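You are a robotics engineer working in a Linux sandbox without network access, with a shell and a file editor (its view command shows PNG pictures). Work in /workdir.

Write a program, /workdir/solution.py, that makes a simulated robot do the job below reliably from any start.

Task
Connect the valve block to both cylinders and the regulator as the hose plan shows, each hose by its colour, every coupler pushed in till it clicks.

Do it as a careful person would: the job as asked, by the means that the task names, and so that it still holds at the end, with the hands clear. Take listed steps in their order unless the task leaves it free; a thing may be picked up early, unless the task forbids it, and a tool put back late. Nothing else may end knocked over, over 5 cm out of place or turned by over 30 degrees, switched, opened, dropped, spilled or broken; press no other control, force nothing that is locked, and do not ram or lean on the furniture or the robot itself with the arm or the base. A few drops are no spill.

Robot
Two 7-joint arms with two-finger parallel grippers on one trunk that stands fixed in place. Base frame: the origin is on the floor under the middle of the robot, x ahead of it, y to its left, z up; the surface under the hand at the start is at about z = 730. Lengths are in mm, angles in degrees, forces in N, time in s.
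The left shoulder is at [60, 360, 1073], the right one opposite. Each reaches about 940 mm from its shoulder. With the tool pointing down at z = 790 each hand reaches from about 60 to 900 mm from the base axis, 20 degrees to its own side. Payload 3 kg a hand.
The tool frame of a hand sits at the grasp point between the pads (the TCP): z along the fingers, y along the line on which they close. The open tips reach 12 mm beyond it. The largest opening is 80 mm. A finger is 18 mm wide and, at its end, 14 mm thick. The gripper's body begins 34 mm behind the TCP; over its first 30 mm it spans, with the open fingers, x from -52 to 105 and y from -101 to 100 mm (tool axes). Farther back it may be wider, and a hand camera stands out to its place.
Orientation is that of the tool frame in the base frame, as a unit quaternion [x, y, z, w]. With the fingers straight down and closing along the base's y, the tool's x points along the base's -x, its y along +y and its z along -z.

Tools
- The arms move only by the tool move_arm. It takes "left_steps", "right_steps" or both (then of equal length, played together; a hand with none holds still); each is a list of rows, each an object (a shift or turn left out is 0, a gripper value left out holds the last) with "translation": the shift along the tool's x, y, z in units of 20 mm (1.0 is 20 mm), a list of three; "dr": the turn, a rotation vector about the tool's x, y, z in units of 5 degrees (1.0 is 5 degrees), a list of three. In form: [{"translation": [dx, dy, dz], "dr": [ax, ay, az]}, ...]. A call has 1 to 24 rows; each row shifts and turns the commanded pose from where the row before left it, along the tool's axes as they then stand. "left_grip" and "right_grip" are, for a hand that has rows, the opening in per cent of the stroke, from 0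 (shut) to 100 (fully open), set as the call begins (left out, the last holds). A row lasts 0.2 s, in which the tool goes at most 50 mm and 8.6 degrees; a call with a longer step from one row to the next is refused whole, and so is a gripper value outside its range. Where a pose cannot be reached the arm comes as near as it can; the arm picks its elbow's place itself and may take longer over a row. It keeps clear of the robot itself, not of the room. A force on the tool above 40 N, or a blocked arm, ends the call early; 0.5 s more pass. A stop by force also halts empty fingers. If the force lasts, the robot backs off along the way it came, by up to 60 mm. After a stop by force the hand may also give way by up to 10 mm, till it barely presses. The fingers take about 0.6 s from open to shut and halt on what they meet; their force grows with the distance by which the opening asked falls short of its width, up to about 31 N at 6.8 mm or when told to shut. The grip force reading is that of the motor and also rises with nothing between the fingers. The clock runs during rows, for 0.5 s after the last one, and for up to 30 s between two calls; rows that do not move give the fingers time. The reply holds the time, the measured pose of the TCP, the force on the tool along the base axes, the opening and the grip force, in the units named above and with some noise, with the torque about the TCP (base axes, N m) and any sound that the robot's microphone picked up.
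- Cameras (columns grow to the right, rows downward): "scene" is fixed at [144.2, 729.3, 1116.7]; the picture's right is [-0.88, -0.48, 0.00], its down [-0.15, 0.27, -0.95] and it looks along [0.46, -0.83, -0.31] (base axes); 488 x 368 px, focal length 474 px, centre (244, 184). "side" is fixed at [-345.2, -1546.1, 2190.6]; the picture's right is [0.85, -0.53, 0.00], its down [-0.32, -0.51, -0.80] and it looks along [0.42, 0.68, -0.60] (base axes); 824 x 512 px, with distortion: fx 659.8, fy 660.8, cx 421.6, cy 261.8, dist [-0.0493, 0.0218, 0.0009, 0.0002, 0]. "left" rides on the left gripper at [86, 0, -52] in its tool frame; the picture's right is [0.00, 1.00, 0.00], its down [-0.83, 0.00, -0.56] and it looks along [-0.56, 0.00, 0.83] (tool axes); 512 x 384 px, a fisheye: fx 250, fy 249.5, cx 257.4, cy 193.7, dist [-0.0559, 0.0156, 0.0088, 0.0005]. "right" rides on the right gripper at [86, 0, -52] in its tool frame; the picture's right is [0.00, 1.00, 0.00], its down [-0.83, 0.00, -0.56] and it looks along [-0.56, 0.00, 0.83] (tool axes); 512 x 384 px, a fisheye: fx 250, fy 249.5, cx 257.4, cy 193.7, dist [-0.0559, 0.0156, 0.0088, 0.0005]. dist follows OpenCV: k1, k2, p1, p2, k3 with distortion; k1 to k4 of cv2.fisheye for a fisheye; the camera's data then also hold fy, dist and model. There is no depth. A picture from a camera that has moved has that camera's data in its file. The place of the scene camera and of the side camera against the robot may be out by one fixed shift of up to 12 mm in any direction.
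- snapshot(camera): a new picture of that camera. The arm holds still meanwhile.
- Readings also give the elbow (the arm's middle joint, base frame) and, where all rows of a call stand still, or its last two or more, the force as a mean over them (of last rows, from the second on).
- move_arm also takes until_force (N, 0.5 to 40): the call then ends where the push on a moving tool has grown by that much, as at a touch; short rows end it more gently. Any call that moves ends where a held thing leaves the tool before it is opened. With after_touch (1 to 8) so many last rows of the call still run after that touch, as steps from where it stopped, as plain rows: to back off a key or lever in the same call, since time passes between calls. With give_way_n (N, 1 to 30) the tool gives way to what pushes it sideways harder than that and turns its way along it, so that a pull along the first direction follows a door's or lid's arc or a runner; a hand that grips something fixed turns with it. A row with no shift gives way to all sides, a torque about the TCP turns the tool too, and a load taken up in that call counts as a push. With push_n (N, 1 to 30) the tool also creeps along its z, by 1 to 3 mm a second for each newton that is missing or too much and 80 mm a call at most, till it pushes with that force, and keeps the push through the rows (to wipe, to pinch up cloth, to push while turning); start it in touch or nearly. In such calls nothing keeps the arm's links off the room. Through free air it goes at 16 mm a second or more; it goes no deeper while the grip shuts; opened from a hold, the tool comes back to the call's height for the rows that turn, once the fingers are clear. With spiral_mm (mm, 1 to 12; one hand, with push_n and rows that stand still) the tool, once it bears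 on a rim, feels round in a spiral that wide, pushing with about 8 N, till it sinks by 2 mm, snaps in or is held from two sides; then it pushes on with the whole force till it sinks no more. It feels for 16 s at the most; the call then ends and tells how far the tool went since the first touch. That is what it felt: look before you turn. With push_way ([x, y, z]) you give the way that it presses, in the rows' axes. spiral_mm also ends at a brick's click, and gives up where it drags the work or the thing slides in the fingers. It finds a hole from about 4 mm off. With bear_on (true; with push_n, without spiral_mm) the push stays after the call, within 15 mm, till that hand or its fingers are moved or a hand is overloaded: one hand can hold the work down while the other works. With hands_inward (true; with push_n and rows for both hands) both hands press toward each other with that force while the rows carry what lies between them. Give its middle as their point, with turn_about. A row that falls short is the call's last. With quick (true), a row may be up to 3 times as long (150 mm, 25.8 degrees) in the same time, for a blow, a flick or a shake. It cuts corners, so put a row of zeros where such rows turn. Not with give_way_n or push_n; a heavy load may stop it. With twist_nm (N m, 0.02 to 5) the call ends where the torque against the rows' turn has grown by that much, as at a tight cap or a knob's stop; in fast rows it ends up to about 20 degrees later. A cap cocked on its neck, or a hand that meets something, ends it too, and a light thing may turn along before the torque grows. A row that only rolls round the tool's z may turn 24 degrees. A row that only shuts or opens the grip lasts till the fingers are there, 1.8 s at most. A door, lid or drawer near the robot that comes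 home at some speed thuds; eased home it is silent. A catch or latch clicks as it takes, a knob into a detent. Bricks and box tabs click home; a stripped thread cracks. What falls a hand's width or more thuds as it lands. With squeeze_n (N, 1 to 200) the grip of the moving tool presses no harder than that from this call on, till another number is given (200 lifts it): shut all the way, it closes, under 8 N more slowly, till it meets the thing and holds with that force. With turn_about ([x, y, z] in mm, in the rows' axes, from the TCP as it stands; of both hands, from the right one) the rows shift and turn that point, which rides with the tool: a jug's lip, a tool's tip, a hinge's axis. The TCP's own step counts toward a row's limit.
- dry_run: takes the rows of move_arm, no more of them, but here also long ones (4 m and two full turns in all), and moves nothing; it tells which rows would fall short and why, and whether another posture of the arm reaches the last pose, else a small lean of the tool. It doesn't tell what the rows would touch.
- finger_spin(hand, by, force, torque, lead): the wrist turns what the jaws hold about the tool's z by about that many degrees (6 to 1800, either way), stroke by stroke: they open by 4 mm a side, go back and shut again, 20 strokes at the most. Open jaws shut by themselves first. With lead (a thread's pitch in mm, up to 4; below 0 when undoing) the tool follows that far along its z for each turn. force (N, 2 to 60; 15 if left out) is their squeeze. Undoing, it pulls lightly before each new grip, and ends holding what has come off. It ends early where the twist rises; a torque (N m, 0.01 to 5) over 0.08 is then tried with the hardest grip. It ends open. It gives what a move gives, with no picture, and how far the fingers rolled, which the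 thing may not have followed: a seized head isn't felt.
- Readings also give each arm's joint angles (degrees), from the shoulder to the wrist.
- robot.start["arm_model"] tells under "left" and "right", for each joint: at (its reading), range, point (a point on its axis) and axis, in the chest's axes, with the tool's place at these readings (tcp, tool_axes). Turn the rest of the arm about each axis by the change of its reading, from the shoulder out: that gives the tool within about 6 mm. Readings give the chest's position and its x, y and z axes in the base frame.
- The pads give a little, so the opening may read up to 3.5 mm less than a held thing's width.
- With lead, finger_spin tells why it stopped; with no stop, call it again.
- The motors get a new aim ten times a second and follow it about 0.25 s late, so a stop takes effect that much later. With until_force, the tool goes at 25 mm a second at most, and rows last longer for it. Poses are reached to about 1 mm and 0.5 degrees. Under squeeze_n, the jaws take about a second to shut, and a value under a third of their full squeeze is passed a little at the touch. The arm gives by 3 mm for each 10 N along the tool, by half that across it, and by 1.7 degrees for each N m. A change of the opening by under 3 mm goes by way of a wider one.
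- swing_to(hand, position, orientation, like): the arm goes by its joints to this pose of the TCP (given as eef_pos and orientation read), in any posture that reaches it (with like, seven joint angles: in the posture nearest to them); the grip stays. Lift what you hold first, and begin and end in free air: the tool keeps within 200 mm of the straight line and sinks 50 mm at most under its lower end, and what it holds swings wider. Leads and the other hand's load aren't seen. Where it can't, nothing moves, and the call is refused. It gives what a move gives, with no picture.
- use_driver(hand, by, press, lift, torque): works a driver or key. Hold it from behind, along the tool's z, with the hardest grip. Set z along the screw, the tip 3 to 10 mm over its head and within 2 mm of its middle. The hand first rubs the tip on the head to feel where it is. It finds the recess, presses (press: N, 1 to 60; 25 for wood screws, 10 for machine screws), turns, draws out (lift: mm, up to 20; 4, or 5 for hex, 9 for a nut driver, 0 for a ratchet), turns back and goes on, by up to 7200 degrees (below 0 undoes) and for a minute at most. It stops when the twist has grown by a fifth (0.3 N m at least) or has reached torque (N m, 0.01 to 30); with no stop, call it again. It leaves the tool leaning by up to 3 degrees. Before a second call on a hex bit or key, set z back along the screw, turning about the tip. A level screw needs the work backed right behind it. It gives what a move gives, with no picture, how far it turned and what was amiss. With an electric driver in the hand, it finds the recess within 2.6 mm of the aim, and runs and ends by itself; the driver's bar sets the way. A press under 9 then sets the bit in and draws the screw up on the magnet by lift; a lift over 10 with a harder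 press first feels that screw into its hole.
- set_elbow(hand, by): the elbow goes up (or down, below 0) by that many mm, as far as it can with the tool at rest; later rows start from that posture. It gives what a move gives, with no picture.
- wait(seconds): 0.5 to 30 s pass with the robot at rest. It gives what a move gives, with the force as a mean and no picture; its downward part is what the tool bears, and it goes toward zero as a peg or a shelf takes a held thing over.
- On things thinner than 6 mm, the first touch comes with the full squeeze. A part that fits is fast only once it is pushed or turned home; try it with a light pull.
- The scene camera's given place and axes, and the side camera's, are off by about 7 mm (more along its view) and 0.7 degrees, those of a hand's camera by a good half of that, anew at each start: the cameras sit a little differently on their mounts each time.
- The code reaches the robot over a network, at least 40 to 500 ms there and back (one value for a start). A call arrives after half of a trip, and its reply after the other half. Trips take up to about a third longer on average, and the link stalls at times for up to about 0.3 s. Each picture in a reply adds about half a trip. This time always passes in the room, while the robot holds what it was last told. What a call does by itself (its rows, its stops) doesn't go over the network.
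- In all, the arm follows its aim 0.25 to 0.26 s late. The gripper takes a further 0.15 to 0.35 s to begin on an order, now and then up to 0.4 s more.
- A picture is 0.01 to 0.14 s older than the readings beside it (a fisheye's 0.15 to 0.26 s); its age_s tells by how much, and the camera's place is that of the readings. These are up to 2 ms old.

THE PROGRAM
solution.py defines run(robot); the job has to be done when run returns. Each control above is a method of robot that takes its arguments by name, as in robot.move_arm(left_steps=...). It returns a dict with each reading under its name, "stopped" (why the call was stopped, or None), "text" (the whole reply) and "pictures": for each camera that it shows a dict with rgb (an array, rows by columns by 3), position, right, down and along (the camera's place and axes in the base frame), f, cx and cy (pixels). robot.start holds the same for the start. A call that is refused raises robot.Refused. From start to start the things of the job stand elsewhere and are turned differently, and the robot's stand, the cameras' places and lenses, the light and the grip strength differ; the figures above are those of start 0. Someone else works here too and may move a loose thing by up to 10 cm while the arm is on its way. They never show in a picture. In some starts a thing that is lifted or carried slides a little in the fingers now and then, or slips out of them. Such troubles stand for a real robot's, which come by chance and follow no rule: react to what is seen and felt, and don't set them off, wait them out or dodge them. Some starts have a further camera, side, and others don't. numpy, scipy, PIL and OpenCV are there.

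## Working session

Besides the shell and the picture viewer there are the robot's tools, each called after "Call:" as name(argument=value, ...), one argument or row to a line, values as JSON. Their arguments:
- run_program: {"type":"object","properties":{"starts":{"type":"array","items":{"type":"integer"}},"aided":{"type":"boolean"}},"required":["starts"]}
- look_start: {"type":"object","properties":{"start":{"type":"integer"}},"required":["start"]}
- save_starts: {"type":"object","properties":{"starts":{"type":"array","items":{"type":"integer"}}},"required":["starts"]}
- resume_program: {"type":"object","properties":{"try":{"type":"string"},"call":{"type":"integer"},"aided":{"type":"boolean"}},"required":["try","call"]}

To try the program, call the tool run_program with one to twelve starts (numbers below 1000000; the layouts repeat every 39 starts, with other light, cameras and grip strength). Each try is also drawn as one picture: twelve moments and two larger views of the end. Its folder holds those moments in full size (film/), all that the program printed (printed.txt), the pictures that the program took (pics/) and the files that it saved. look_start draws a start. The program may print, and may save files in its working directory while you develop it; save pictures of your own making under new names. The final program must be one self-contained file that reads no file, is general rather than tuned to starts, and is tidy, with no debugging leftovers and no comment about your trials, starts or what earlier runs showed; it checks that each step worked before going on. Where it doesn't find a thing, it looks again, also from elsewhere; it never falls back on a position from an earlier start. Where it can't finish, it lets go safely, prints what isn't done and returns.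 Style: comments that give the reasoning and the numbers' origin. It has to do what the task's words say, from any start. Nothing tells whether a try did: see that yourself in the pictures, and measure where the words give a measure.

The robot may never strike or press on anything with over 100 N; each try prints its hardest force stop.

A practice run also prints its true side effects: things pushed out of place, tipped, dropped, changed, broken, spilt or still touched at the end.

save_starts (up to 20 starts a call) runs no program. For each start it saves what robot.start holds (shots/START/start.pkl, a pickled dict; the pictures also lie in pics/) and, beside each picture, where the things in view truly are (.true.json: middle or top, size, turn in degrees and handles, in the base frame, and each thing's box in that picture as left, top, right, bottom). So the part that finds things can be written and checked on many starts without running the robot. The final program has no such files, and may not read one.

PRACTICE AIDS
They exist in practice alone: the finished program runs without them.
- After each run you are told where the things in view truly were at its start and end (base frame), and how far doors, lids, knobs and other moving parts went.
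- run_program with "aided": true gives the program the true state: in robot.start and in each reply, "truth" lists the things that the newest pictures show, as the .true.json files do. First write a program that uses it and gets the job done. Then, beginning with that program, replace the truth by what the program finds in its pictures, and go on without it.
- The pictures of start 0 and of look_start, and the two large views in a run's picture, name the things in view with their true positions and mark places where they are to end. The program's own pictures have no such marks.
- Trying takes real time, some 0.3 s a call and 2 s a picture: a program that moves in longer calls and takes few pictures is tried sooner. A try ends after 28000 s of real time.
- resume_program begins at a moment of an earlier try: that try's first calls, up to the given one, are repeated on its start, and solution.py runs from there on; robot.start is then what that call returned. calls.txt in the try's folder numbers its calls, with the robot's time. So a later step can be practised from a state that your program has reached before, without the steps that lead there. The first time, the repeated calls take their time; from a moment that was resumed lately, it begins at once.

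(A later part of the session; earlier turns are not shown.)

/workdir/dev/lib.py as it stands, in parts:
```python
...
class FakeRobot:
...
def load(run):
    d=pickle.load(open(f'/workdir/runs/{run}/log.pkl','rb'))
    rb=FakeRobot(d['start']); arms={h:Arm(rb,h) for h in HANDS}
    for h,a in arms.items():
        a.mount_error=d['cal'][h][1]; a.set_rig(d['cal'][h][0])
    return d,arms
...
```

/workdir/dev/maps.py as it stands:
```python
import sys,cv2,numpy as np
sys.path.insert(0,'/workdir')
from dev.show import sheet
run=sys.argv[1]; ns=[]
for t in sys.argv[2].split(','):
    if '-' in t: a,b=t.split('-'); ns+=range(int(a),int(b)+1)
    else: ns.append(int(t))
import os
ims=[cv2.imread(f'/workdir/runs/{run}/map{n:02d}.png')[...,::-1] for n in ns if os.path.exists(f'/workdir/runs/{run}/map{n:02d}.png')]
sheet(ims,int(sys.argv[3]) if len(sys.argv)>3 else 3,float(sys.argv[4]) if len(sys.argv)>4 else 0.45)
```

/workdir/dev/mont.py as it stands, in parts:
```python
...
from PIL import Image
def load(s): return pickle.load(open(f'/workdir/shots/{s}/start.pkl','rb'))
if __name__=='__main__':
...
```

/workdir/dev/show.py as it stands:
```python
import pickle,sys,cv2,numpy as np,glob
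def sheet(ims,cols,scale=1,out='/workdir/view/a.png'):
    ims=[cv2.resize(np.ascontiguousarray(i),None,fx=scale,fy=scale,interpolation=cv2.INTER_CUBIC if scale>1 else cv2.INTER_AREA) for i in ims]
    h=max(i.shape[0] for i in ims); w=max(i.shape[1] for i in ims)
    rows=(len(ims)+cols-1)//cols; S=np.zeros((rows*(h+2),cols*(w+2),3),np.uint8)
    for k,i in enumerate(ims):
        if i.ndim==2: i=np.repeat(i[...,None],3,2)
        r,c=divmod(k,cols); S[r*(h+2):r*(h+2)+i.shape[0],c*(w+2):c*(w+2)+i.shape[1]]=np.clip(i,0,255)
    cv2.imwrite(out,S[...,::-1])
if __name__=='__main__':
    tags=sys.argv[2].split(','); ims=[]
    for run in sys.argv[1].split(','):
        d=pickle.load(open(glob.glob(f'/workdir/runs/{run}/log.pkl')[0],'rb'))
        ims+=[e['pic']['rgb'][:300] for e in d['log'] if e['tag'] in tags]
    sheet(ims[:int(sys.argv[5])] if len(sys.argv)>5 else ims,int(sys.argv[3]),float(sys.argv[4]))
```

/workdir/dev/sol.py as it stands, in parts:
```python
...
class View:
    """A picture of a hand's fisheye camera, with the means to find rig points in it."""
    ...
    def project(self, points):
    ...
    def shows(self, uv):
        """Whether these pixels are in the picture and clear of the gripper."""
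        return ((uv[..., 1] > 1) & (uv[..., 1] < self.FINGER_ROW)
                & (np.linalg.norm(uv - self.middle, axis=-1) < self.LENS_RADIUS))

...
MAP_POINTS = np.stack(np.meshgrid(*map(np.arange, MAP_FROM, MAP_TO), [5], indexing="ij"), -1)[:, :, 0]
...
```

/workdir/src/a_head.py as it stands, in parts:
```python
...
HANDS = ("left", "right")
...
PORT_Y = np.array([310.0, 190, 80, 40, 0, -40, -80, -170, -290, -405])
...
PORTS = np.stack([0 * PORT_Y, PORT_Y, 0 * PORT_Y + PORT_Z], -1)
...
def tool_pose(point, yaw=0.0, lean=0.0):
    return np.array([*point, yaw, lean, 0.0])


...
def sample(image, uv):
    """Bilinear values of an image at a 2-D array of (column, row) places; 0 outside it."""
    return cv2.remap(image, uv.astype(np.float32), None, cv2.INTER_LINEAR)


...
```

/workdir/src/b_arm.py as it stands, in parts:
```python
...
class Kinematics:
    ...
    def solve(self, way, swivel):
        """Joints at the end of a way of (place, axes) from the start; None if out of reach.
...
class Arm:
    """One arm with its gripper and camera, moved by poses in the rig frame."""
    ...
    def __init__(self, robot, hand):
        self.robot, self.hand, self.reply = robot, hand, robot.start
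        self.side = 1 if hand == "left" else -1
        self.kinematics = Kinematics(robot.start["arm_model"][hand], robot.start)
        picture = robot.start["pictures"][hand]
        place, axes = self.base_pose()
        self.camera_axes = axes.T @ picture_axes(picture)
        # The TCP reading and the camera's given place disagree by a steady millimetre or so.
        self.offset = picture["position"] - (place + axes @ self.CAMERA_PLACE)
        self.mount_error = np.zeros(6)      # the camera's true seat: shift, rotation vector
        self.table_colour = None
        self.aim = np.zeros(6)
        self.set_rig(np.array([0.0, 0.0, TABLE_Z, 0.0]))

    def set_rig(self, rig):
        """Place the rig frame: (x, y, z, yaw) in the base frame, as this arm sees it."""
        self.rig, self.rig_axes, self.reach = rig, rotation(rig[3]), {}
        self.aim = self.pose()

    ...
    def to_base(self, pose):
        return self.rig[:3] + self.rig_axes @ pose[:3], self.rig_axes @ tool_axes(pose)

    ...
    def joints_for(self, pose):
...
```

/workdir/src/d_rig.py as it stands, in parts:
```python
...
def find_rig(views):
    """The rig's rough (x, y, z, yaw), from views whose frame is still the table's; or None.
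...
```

View /workdir/view/a.png

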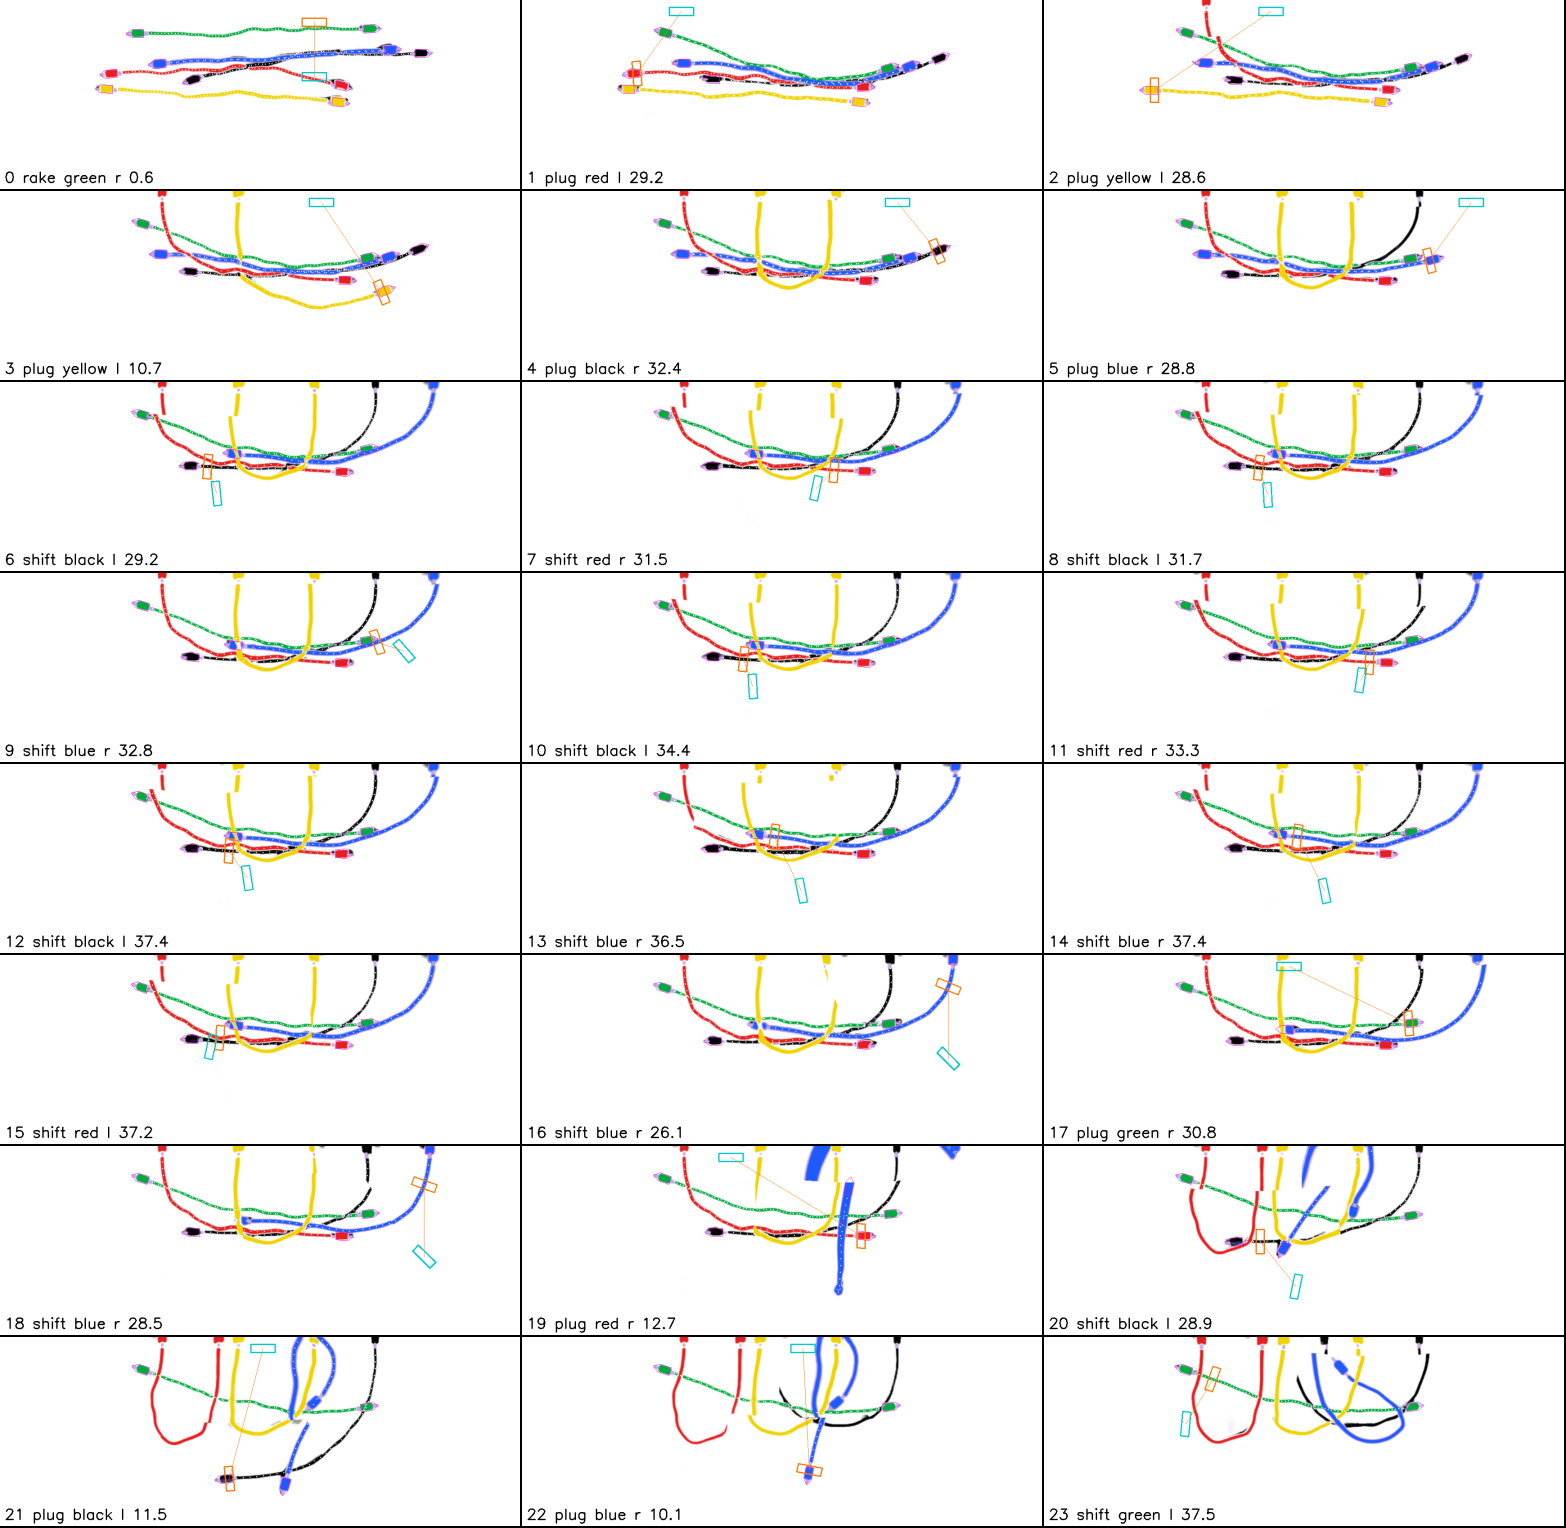

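```bash
cd /workdir; cat > dev/seat.py <<'EOF'
from lib import *
for run in sys.argv[1:]:
    d,arms=load(run); a=arms['left']; print('==',run, np.round(a.rig,1))
    hist={}
    for e in d['log']:
        for x in e['truth'] or []:
            if 'coupler' in x['name']:
                c=(x['centre']-a.rig[:3])@a.rig_axes
                k=np.abs(PORT_Y-c[1]).argmin()
                if np.linalg.norm(c-PORTS[k]-[-12,0,0])<9 and e['filled'][k]:
                    h=hist.setdefault(k,[]); v=(round(x['centre'][0],1))
                    if not h or abs(h[-1][1]-v)>0.4: h.append((e['n'],v))
    for k in sorted(hist): print(k,[(n,float(v)) for n,v in hist[k]])
EOF
cd dev; python seat.py 012_start0 012_start1 012_start2 012_start3; python - <<'EOF'
import pickle
d=pickle.load(open('/workdir/runs/012_start1/log.pkl','rb'))
print(d['log'][-1]['truth'][:4])
EOF
```

```text
== 012_start0 [ 7.10e+02 -1.91e+01  7.30e+02  1.00e-01]
0 [(11, 698.0)]
1 [(4, 698.0)]
2 [(15, 698.0)]
3 [(7, 698.0)]
4 [(9, 698.0)]
5 [(16, 698.0)]
6 [(2, 698.0)]
7 [(6, 693.0)]
9 [(3, 698.0)]
== 012_start1 [709.8  31.1 730.    0. ]
0 [(25, 699.0), (27, 696.0)]
1 [(2, 699.0), (24, 696.0), (24, 695.0)]
2 [(20, 698.0), (24, 697.0), (24, 696.0)]
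3 [(3, 698.0)]
5 [(22, 698.0)]
6 [(23, 693.0), (24, 692.0)]
7 [(4, 698.0), (26, 695.0)]
8 [(5, 698.0)]
9 [(6, 698.0), (17, 697.0), (19, 696.0)]
== 012_start2 [ 7.107e+02 -1.900e+01  7.300e+02  2.000e-01]
0 [(5, 694.0)]
1 [(8, 698.0)]
2 [(12, 698.0)]
3 [(13, 698.0)]
4 [(7, 698.0)]
5 [(16, 698.0)]
6 [(4, 698.0)]
7 [(15, 698.0)]
9 [(2, 698.0)]
== 012_start3 [709.9 -19.  730.   -0. ]
1 [(6, 698.0), (13, 693.0)]
2 [(9, 698.0), (13, 697.0), (13, 696.0)]
3 [(5, 698.0), (15, 696.0)]
5 [(11, 698.0)]
6 [(3, 694.0)]
7 [(4, 698.0), (15, 697.0)]
8 [(10, 698.0)]
9 [(2, 698.0)]
[{'name': 'red air hose', 'centre': [572.0, 209.0, 758.0], 'corners': [[673.0, 222.0, 775.0], [492.0, 280.0, 736.0], [483.0, 263.0, 734.0], [673.0, 112.0, 775.0]], 'top_z': 775.0}, {'name': 'red coupler', 'centre': [695.0, 221.0, 775.0], 'size': [17.0, 15.0, 49.0], 'yaw': -91.0, 'tilt': 91, 'foot_top_z': [767.0, 783.0]}, {'name': 'red coupler', 'centre': [696.0, 111.0, 775.0], 'size': [17.0, 15.0, 49.0], 'yaw': -91.0, 'tilt': 90, 'foot_top_z': [767.0, 783.0]}, {'name': 'yellow air hose', 'centre': [557.0, 18.0, 746.0], 'corners': [[675.0, 71.0, 775.0], [486.0, 89.0, 737.0], [480.0, 57.0, 733.0], [621.0, -134.0, 740.0]], 'top_z': 775.0}]
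```

```bash
cd /workdir; cat > dev/det.sh <<'EOF'
# det.sh run from to
awk -v a="$2" -v b="$3" '/^STEP/{n=$2} n>=a && n<=b && n!=""' runs/$1/detail.txt | sed -E 's/(left|right) joints allow[^|]*\|?//; s/stops so far[^|]*\|?//; s/the (left|right) tool went since the first touch://; s/stopped in row ([0-9]+) \((left|right) hand\):/stop\1/; s/; the commanded.*//; s/the force on the tool changed by as much as was asked/touch/; s/None //; s/\{\} //; s/^ +//' | cut -c1-${4:-220}
EOF
bash dev/det.sh 012_start1 18 18; grep -h "40 N\b" runs/012_start*/detail.txt | grep -i "above\|blocked\|exceed" | cut -c1-400 | head -30
```

```text
STEP 18 shift blue right [-81, -398, 12, -20, 0, 0] [-241, -398, 12, -44, 0, 0]
817.5 r 5 18.0 [-80.7, -399.2, 100.9, -19.7, 0.3, 0.1] F [-0.6, -0.7, -0.1] w 18.3 j [6, 26, -6, 123, 5, 31, 15]  
818.6 r 2 [-80.0, -398.2, 62.0, -19.7, 0.2, -0.1] F [-0.3, 0.5, 0.5] w 18.3 j [6, 31, -6, 122, 6, 27, 15]  
821.8 r 11 {'until_force': 5} [-80.3, -398.4, 12.5, -19.6, 0.2, 0.0] F [-0.1, 0.0, 0.8] w 18.3 j [5, 38, -4, 120, 7, 22, 14]   stop11 touch
823.7 r 4 0 [-80.3, -398.5, 12.5, -19.6, 0.2, 0.0] F [0.1, -0.2, 0.1] w 0.0 j [5, 38, -5, 120, 7, 22, 14]  
825.1 r 3 4.0 [-80.0, -398.8, 12.6, -19.6, 0.2, 0.0] F [-0.1, -0.1, 0.2] w 3.9 j [4, 38, -5, 120, 7, 22, 14]  
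826.4 r 3 [-81.0, -399.1, 36.5, -19.6, 0.2, 0.0] F [-0.5, -0.3, -0.7] w 3.9 j [5, 34, -5, 121, 7, 25, 14]  
827.9 r 4 [-77.5, -398.8, 138.2, -19.6, 0.2, -0.1] F [0.7, -0.5, -2.2] w 3.9 j [6, 22, -7, 123, 4, 36, 16]  
830.7 r 7 [-111.4, -291.4, 270.3, -0.8, -20.7, -0.6] F [5.1, -10.2, -19.8] w 5.6 j [10, 16, -1, 105, 3, 79, 9]  
831.7 r 1 [-109.9, -293.1, 274.9, -0.2, -20.3, -0.0] F [7.6, -13.9, -29.3] w 5.6 j [10, 16, -1, 105, 4, 79, 8]  
835.7 l 13 [-113.8, 224.5, 281.8, -0.3, -20.1, -0.4] F [0.2, -0.9, -0.2] w 21.8 j [3, 15, 7, 106, 2, 80, 9]  heard: pop | 
836.8 l 1 [-110.0, 230.7, 278.6, -0.3, -20.3, -0.0] F [1.5, 0.4, 0.8] w 21.8 j [3, 16, 7, 105, 2, 80, 9]  
plan ('plug', 'red', 'right', np.float64(13.8), [-195, -207, -92]) cpu 0.0
842.2 l 11 [-366.1, 574.4, 368.4, -0.2, -0.2, -0.0] F [-0.1, -0.5, -0.4] w 21.8 j [-18, -34, -20, 145, -12, 68, -31]  
843.9 l 1 [-370.4, 567.5, 369.2, -0.4, 0.1, 0.2] F [0.7, -0.9, -0.1] w 21.8 j [-19, -36, -19, 147, -12, 68, -30]  
845.8 r 6 [-131.2, -203.5, 160.5, 0.5, -19.0, 0.6] F [0.2, 0.3, -0.2] w 5.5 j [15, 24, 3, 112, 6, 63, 14]  
846.8 r 2 [-134.3, -208.3, 148.6, 0.3, -20.0, -0.0] F [0.4, 0.1, 0.7] w 5.5 j [15, 25, 3, 112, 5, 63, 14]  
plan ('plug', 'red', 'right', np.float64(12.7), [-194, -209, -91]) cpu 0.0
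```

```bash
cd /workdir; python dev/maps.py 012_start0 0-22 3 0.45; cp view/a.png view/b.png; python dev/maps.py 012_start3 0-18 3 0.45
```

```text
(no output)
```

View /workdir/view/b.png

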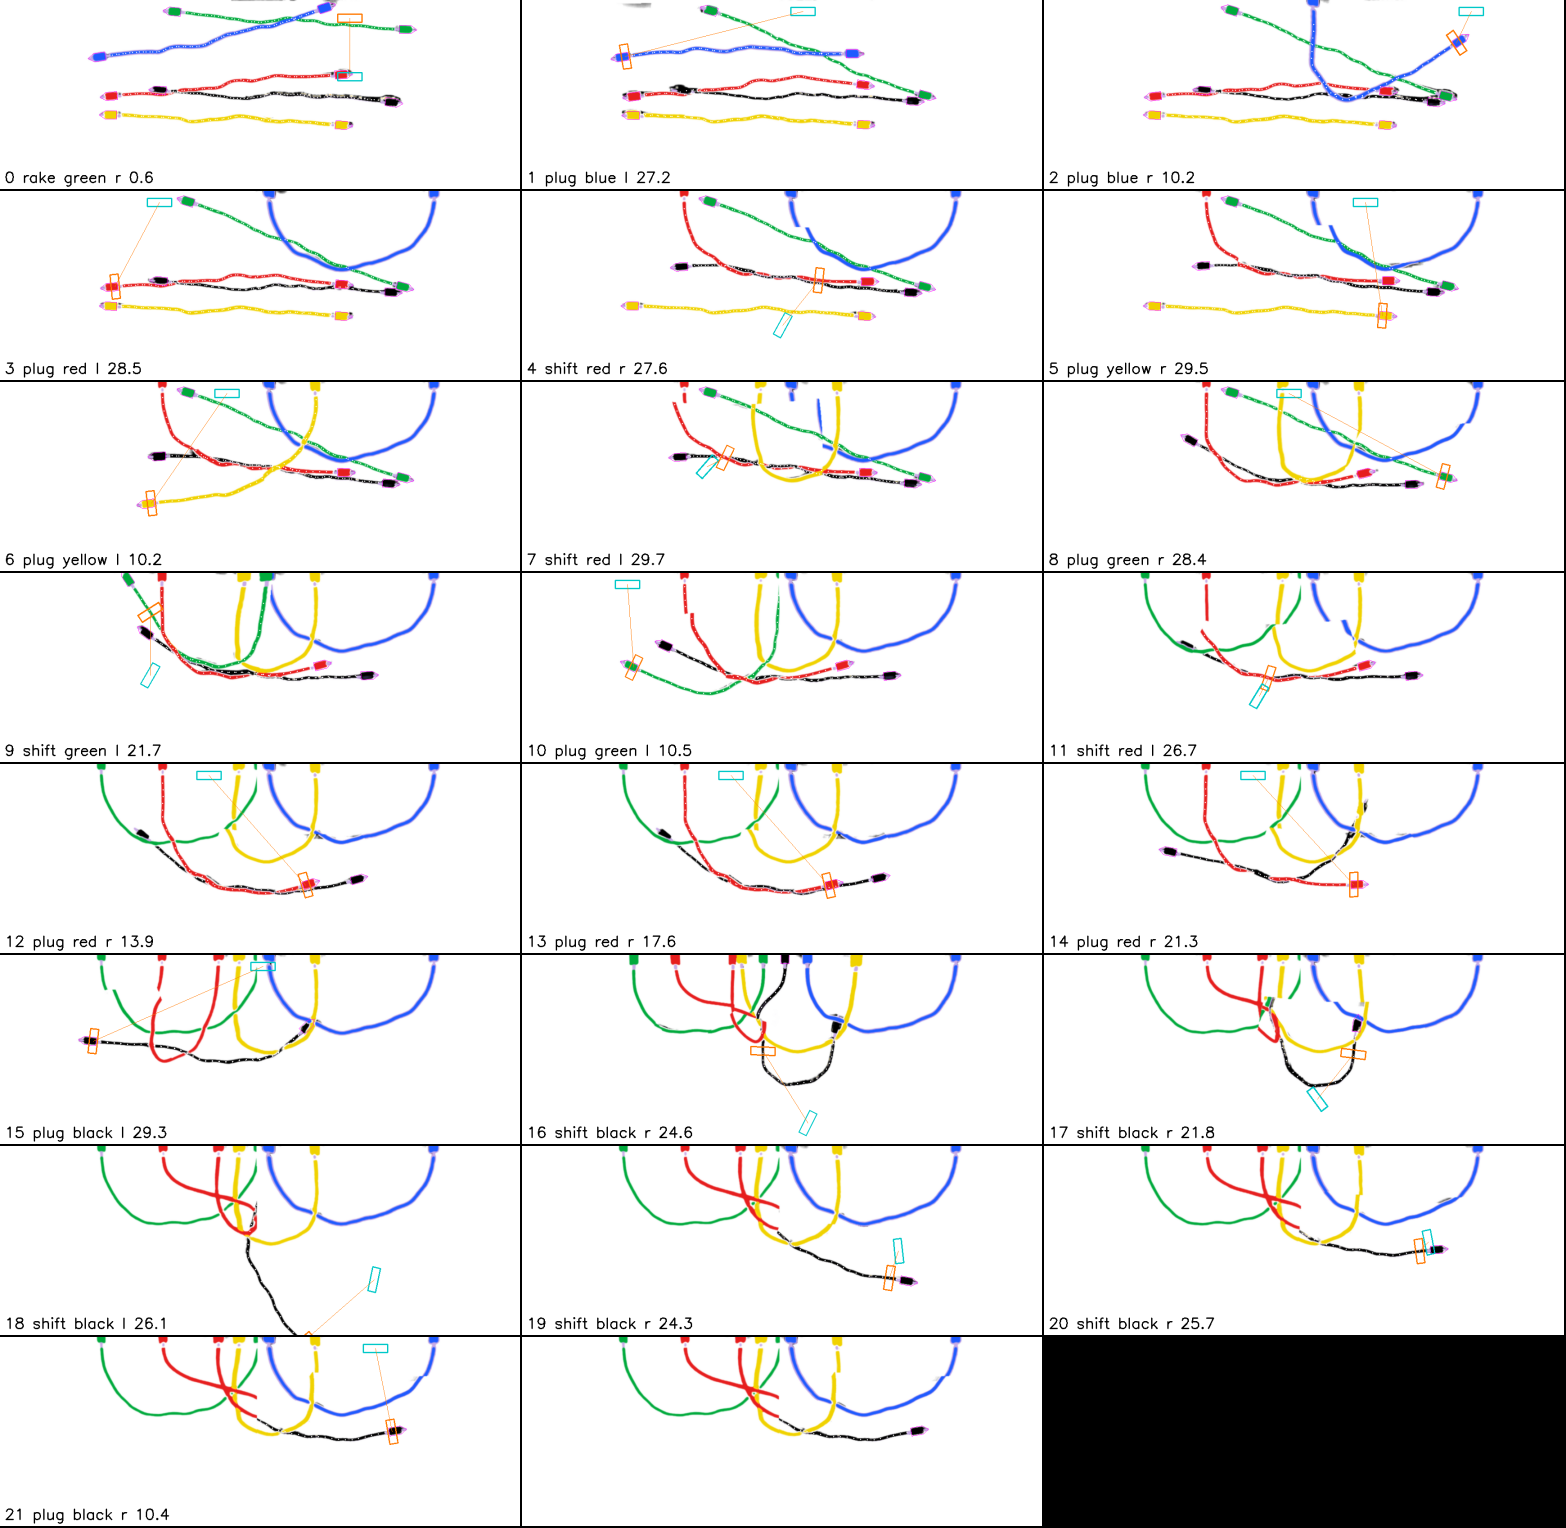

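View /workdir/view/a.png

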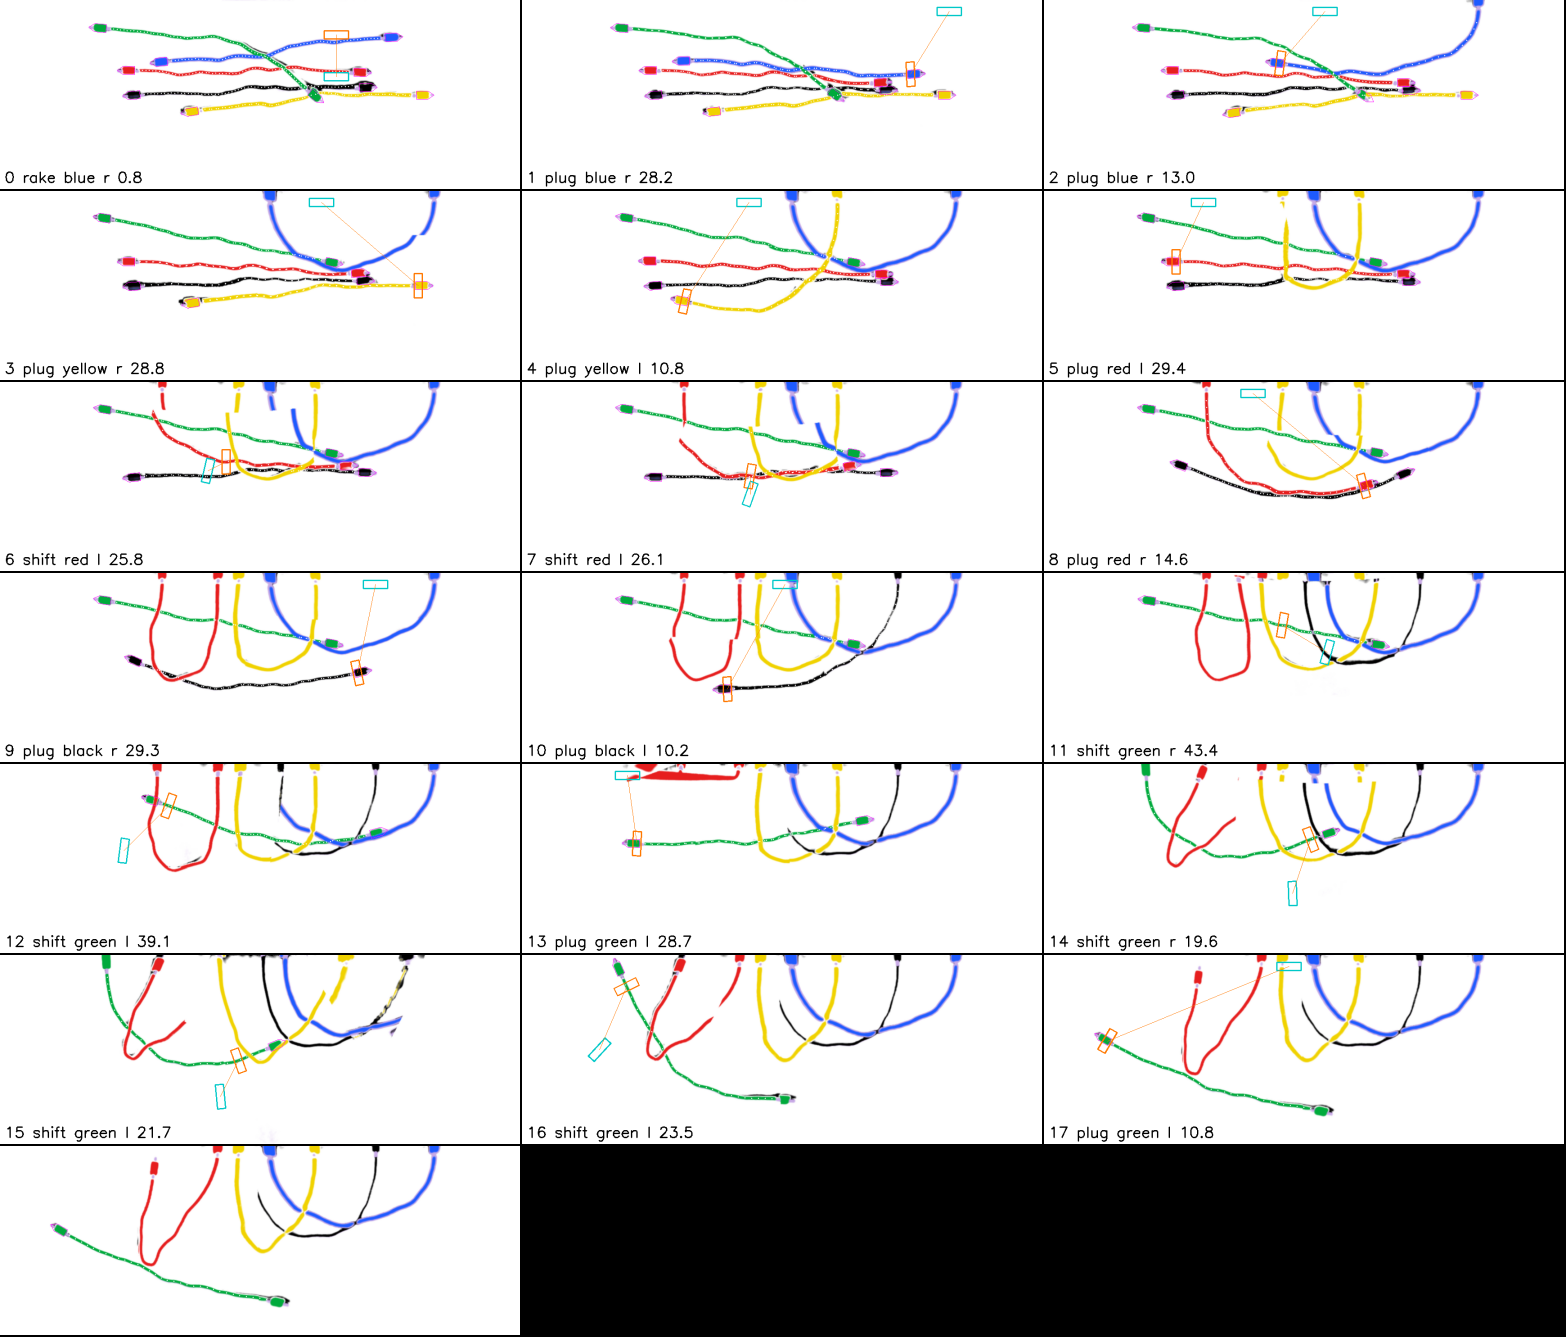

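```bash
cd /workdir/dev; cat > t22.py <<'EOF'
from lib import *
from show import sheet
d,arms=load('012_start0'); a=arms['left']
a.set_rig(np.array([710,0,730,0.]))
print(np.degrees(a.kinematics.limits).round())
ys=np.arange(560,-341,-40)
for lean in (15,0):
  for yaw in (60,90,120,150,180,-60,-90,-120,-150):
    print('lean',lean,'yaw',yaw,'  y from',ys[0],'to',ys[-1])
    if lean==0 and yaw not in (90,120,150): continue
    for x in (-200,-260,-320,-380,-420,-460,-490):
        s=''
        for y in ys:
            j=a.joints_for(tool_pose([x,y,14],yaw,lean))
            s+='.' if j is None else ('#' if abs(j[2])<0.1 else 's')
        print(x,s)
EOF
python t22.py | paste - - - - - - - - | awk -F'\t' '{print $1; print $2"  "$3"  "$4"  "$5; print $6"  "$7"  "$8}' | head -0; python t22.py
```

```text
[[-164.  164.]
 [ -99.   99.]
 [-164.  164.]
 [   6.  174.]
 [-164.  164.]
 [ -33.  179.]
 [-209.  119.]]
lean 15 yaw 60   y from 560 to -320
-200 ###ssssssssssssssssss..
-260 ..........ssssssssssss.
-320 sssssss....sssssssssss.
-380 #...........ssssssssss.
-420 .............ssssssss..
-460 .............ssssssss..
-490 .............sssssss...
lean 15 yaw 90   y from 560 to -320
-200 ssssssssssssssss.......
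-260 ......ssssssssss.......
-320 .........ssssss........
-380 ss........sss..........
-420 ...........ss..........
-460 ..........ss...........
-490 ...........s...........
lean 15 yaw 120   y from 560 to -320
-200 sssssssss..............
-260 sssssssss..............
-320 .....ssss..............
-380 .......ss..............
-420 .......................
-460 .......................
-490 .......................
lean 15 yaw 150   y from 560 to -320
-200 sss....................
-260 ssss...................
-320 sssss..................
-380 ....ss.................
-420 .......................
-460 .......................
-490 .......................
lean 15 yaw 180   y from 560 to -320
-200 .......................
-260 .......................
-320 .......................
-380 s......................
-420 s......................
-460 .......................
-490 .......................
lean 15 yaw -60   y from 560 to -320
-200 #######################
-260 #######################
-320 ###########s###s#######
-380 #####.....#############
-420 ####........#####s#####
-460 ###..........##########
-490 ##...........##########
lean 15 yaw -90   y from 560 to -320
-200 #######################
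-260 #######################
-320 #######################
-380 #######################
-420 #######################
-460 ########...############
-490 ####........###########
lean 15 yaw -120   y from 560 to -320
-200 ######################.
-260 #######################
-320 #######################
-380 #######################
-420 #######################
-460 #######################
-490 ##.....################
lean 15 yaw -150   y from 560 to -320
-200 ######################.
-260 #######################
-320 #######################
-380 #######################
-420 #######################
-460 ##....#################
-490 ##......###############
lean 0 yaw 60   y from 560 to -320
lean 0 yaw 90   y from 560 to -320
-200 ###########ssssssss....
-260 ##########sssssssss....
-320 ##########sssssssss....
-380 ###.....#ssssssssss....
-420 #..........sssssss.....
-460 ss..........ssssss.....
-490 s............ssss......
lean 0 yaw 120   y from 560 to -320
-200 #####sssssssss.........
-260 #####sssssssss.........
-320 #####ssssssss..........
-380 ###......ssss..........
-420 #..........ss..........
-460 ............s..........
-490 .......................
lean 0 yaw 150   y from 560 to -320
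-200 ssssssss...............
-260 sssssssss..............
-320 sssssssss..............
-380 #s.....s.s.............
-420 #......................
-460 .......................
-490 .......................
lean 0 yaw 180   y from 560 to -320
lean 0 yaw -60   y from 560 to -320
lean 0 yaw -90   y from 560 to -320
lean 0 yaw -120   y from 560 to -320
lean 0 yaw -150   y from 560 to -320
```

```bash
cd /workdir/dev; cat > t23.py <<'EOF'
from lib import *
from show import sheet
import json,os
ims=[]
for s in range(39):
    items={}
    fs=glob.glob(f'/workdir/shots/{s}/**/*.true.json',recursive=True)
    st=pickle.load(open(f'/workdir/shots/{s}/start.pkl','rb'))
    rb=FakeRobot(st); arms=[Arm(rb,h) for h in HANDS]
    views=[View(a,st['pictures'][a.hand]) for a in arms]
    rig=find_rig(views)
    if rig is None: print(s,'no rig'); continue
    for a in arms: a.set_rig(rig)
    views=[View(a,st['pictures'][a.hand]) for a in arms]
    pts=MAP_POINTS[180::2,50:-50:2]
    best=np.full(pts.shape[:2],1e9); im=np.zeros(pts.shape)
    for v in views:
        uv=v.project(pts); r=np.where(v.shows(uv),np.linalg.norm(pts-v.place,axis=-1),1e9)
        m=r<best; im[m]=sample(v.rgb,uv)[m]; best=np.minimum(best,r)
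    im=np.ascontiguousarray(im[::-1,::-1].astype(np.uint8)); cv2.putText(im,f'{s} {rig[0]:.0f} {rig[1]:.0f}',(3,145),0,0.5,(255,255,255),1)
    ims.append(im)
sheet(ims,4,0.75)
EOF
python t23.py
```

```text
(no output)
```

View /workdir/view/a.png

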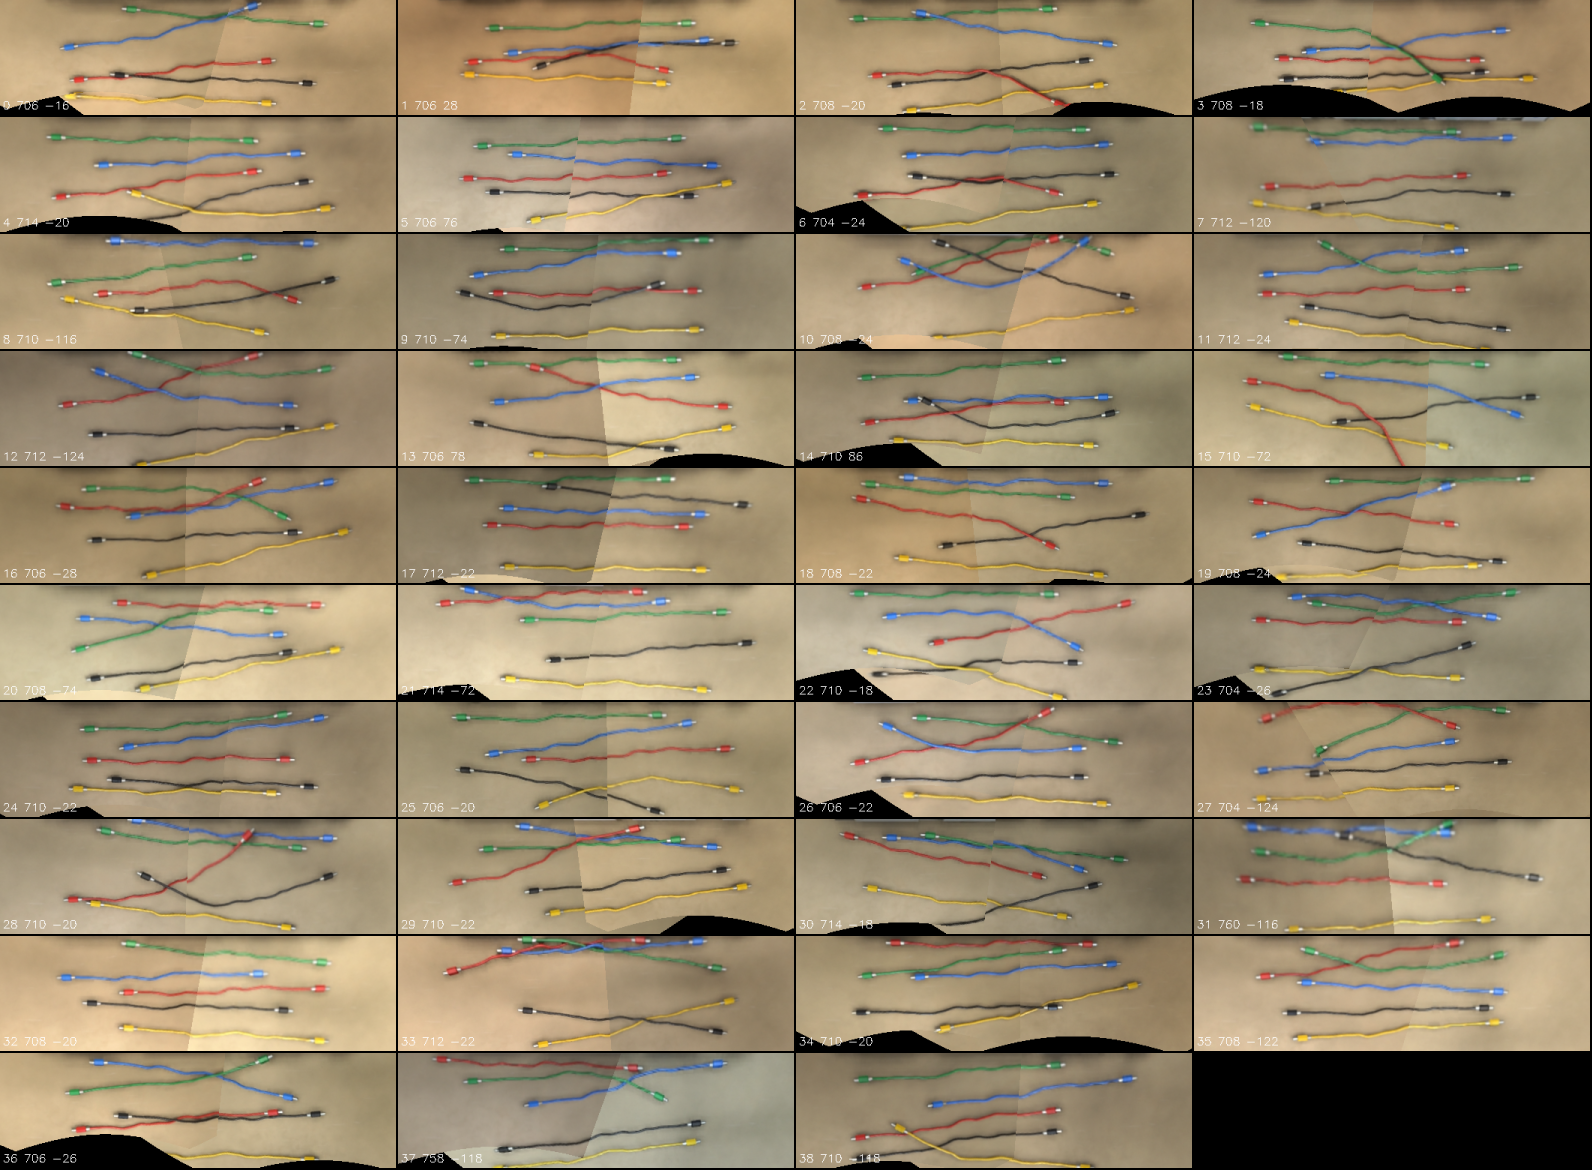

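```bash
cd /workdir/dev; cat > t24.py <<'EOF'
from lib import *
d,arms=load('012_start0'); a=arms['left']
a.set_rig(np.array([710,0,730,0.]))
K=a.kinematics
print(K.points.round(), K.axes.round(2), np.degrees(K.at).round())
def sol(pose,sw):
    start = tool_pose((K.tcp - a.rig[:3]) @ a.rig_axes)
    way = [a.to_base(step) for step in np.linspace(start, pose, 9)[1:]]
    return K.solve(way,sw)
ys=np.arange(480,-201,-40)
for lean,yaw in ((15,60),(15,90),(15,120),(8,90),(8,120)):
    print('lean',lean,'yaw',yaw,'  y from',ys[0],'to',ys[-1])
    for x in (-200,-260,-320,-380,-440):
        s=''
        for y in ys:
            c='.'
            for sw,ch in ((0,'#'),(-20,'2'),(-40,'4'),(-60,'6'),(-80,'8'),(-100,'A'),(20,'b'),(40,'d'),(60,'f')):
                if sol(tool_pose([x,y,14],yaw,lean),sw) is not None: c=ch;break
            s+=c
        print(x,s)
lim=K.limits.copy(); K.limits=K.limits*0+np.radians([-400,400])
for p in ([-320,300,14,90,15,0],[-260,360,14,60,15,0],[-380,260,14,90,15,0],[-380,260,14,90,0,0]):
    for sw in (20,0,-20,-45,-70):
        j=sol(np.array(p,float),sw); print(p,sw,None if j is None else np.degrees(j).round())
EOF
python t24.py
```

```text
[[  60.  360. 1073.]
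 [  60.  360. 1073.]
 [ 100.  353. 1386.]
 [ 179.  331. 1376.]
 [ 542.  231. 1264.]
 [ 542.  231. 1264.]
 [ 627.  208. 1157.]] [[ 0.    0.   -1.  ]
 [ 0.18  0.98  0.  ]
 [-0.13  0.02 -0.99]
 [ 0.26  0.97 -0.01]
 [-0.85  0.23  0.48]
 [ 0.27  0.96  0.  ]
 [ 0.   -0.    1.  ]] [ 10.   7.   5. 111.  -1.  61.  15.]
lean 15 yaw 60   y from 480 to -200
-200 #22222222222222222
-260 444...644422222444
-320 44.......444444444
-380 .........444444444
-440 ..........44444444
lean 15 yaw 90   y from 480 to -200
-200 22444444444446668.
-260 ...44444444466668.
-320 .....644444666668.
-380 .......44466666...
-440 ........4.6666....
lean 15 yaw 120   y from 480 to -200
-200 4444446666........
-260 4444446666........
-320 6444446666........
-380 ....44.66.........
-440 ..................
lean 8 yaw 90   y from 480 to -200
-200 ##222222224444466.
-260 222222222444444668
-320 2...44224444446668
-380 44.....644444666..
-440 .........444666...
lean 8 yaw 120   y from 480 to -200
-200 22224444666.......
-260 22244444666.......
-320 24442444666.......
-380 .....62446........
-440 ........46........
[-320, 300, 14, 90, 15, 0] 20 [-16.  22.  20. 153. -74.  23. 166.]
[-320, 300, 14, 90, 15, 0] 0 [  6.  20.   0. 155. -66.  16. 162.]
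[-320, 300, 14, 90, 15, 0] -20 [ 29.  21. -20. 157. -52.  10. 152.]
[-320, 300, 14, 90, 15, 0] -45 None
[-320, 300, 14, 90, 15, 0] -70 None
[-260, 360, 14, 60, 15, 0] 20 [-27.  26.  20. 146. -92.  20. 141.]
[-260, 360, 14, 60, 15, 0] 0 [ -6.  24.   0. 146. -88.  12. 141.]
[-260, 360, 14, 60, 15, 0] -20 [ 15.  26. -20. 147. -82.   4. 139.]
[-260, 360, 14, 60, 15, 0] -45 None
[-260, 360, 14, 60, 15, 0] -70 None
[-380, 260, 14, 90, 15, 0] 20 [ -7.  20.  20. 159. -76.  22. 178.]
[-380, 260, 14, 90, 15, 0] 0 [ 15.  18.   0. 160. -69.  15. 174.]
[-380, 260, 14, 90, 15, 0] -20 [ 38.  19. -20. 162. -58.   9. 166.]
[-380, 260, 14, 90, 15, 0] -45 None
[-380, 260, 14, 90, 15, 0] -70 None
[-380, 260, 14, 90, 0, 0] 20 [ 11.  21.  20. 167.  46. -10.  74.]
[-380, 260, 14, 90, 0, 0] 0 [ 20.  19.   0. 170.  -0. -10. 110.]
[-380, 260, 14, 90, 0, 0] -20 None
[-380, 260, 14, 90, 0, 0] -45 [ 89.  32. -45. 159.  97.  22.  41.]
[-380, 260, 14, 90, 0, 0] -70 None
```

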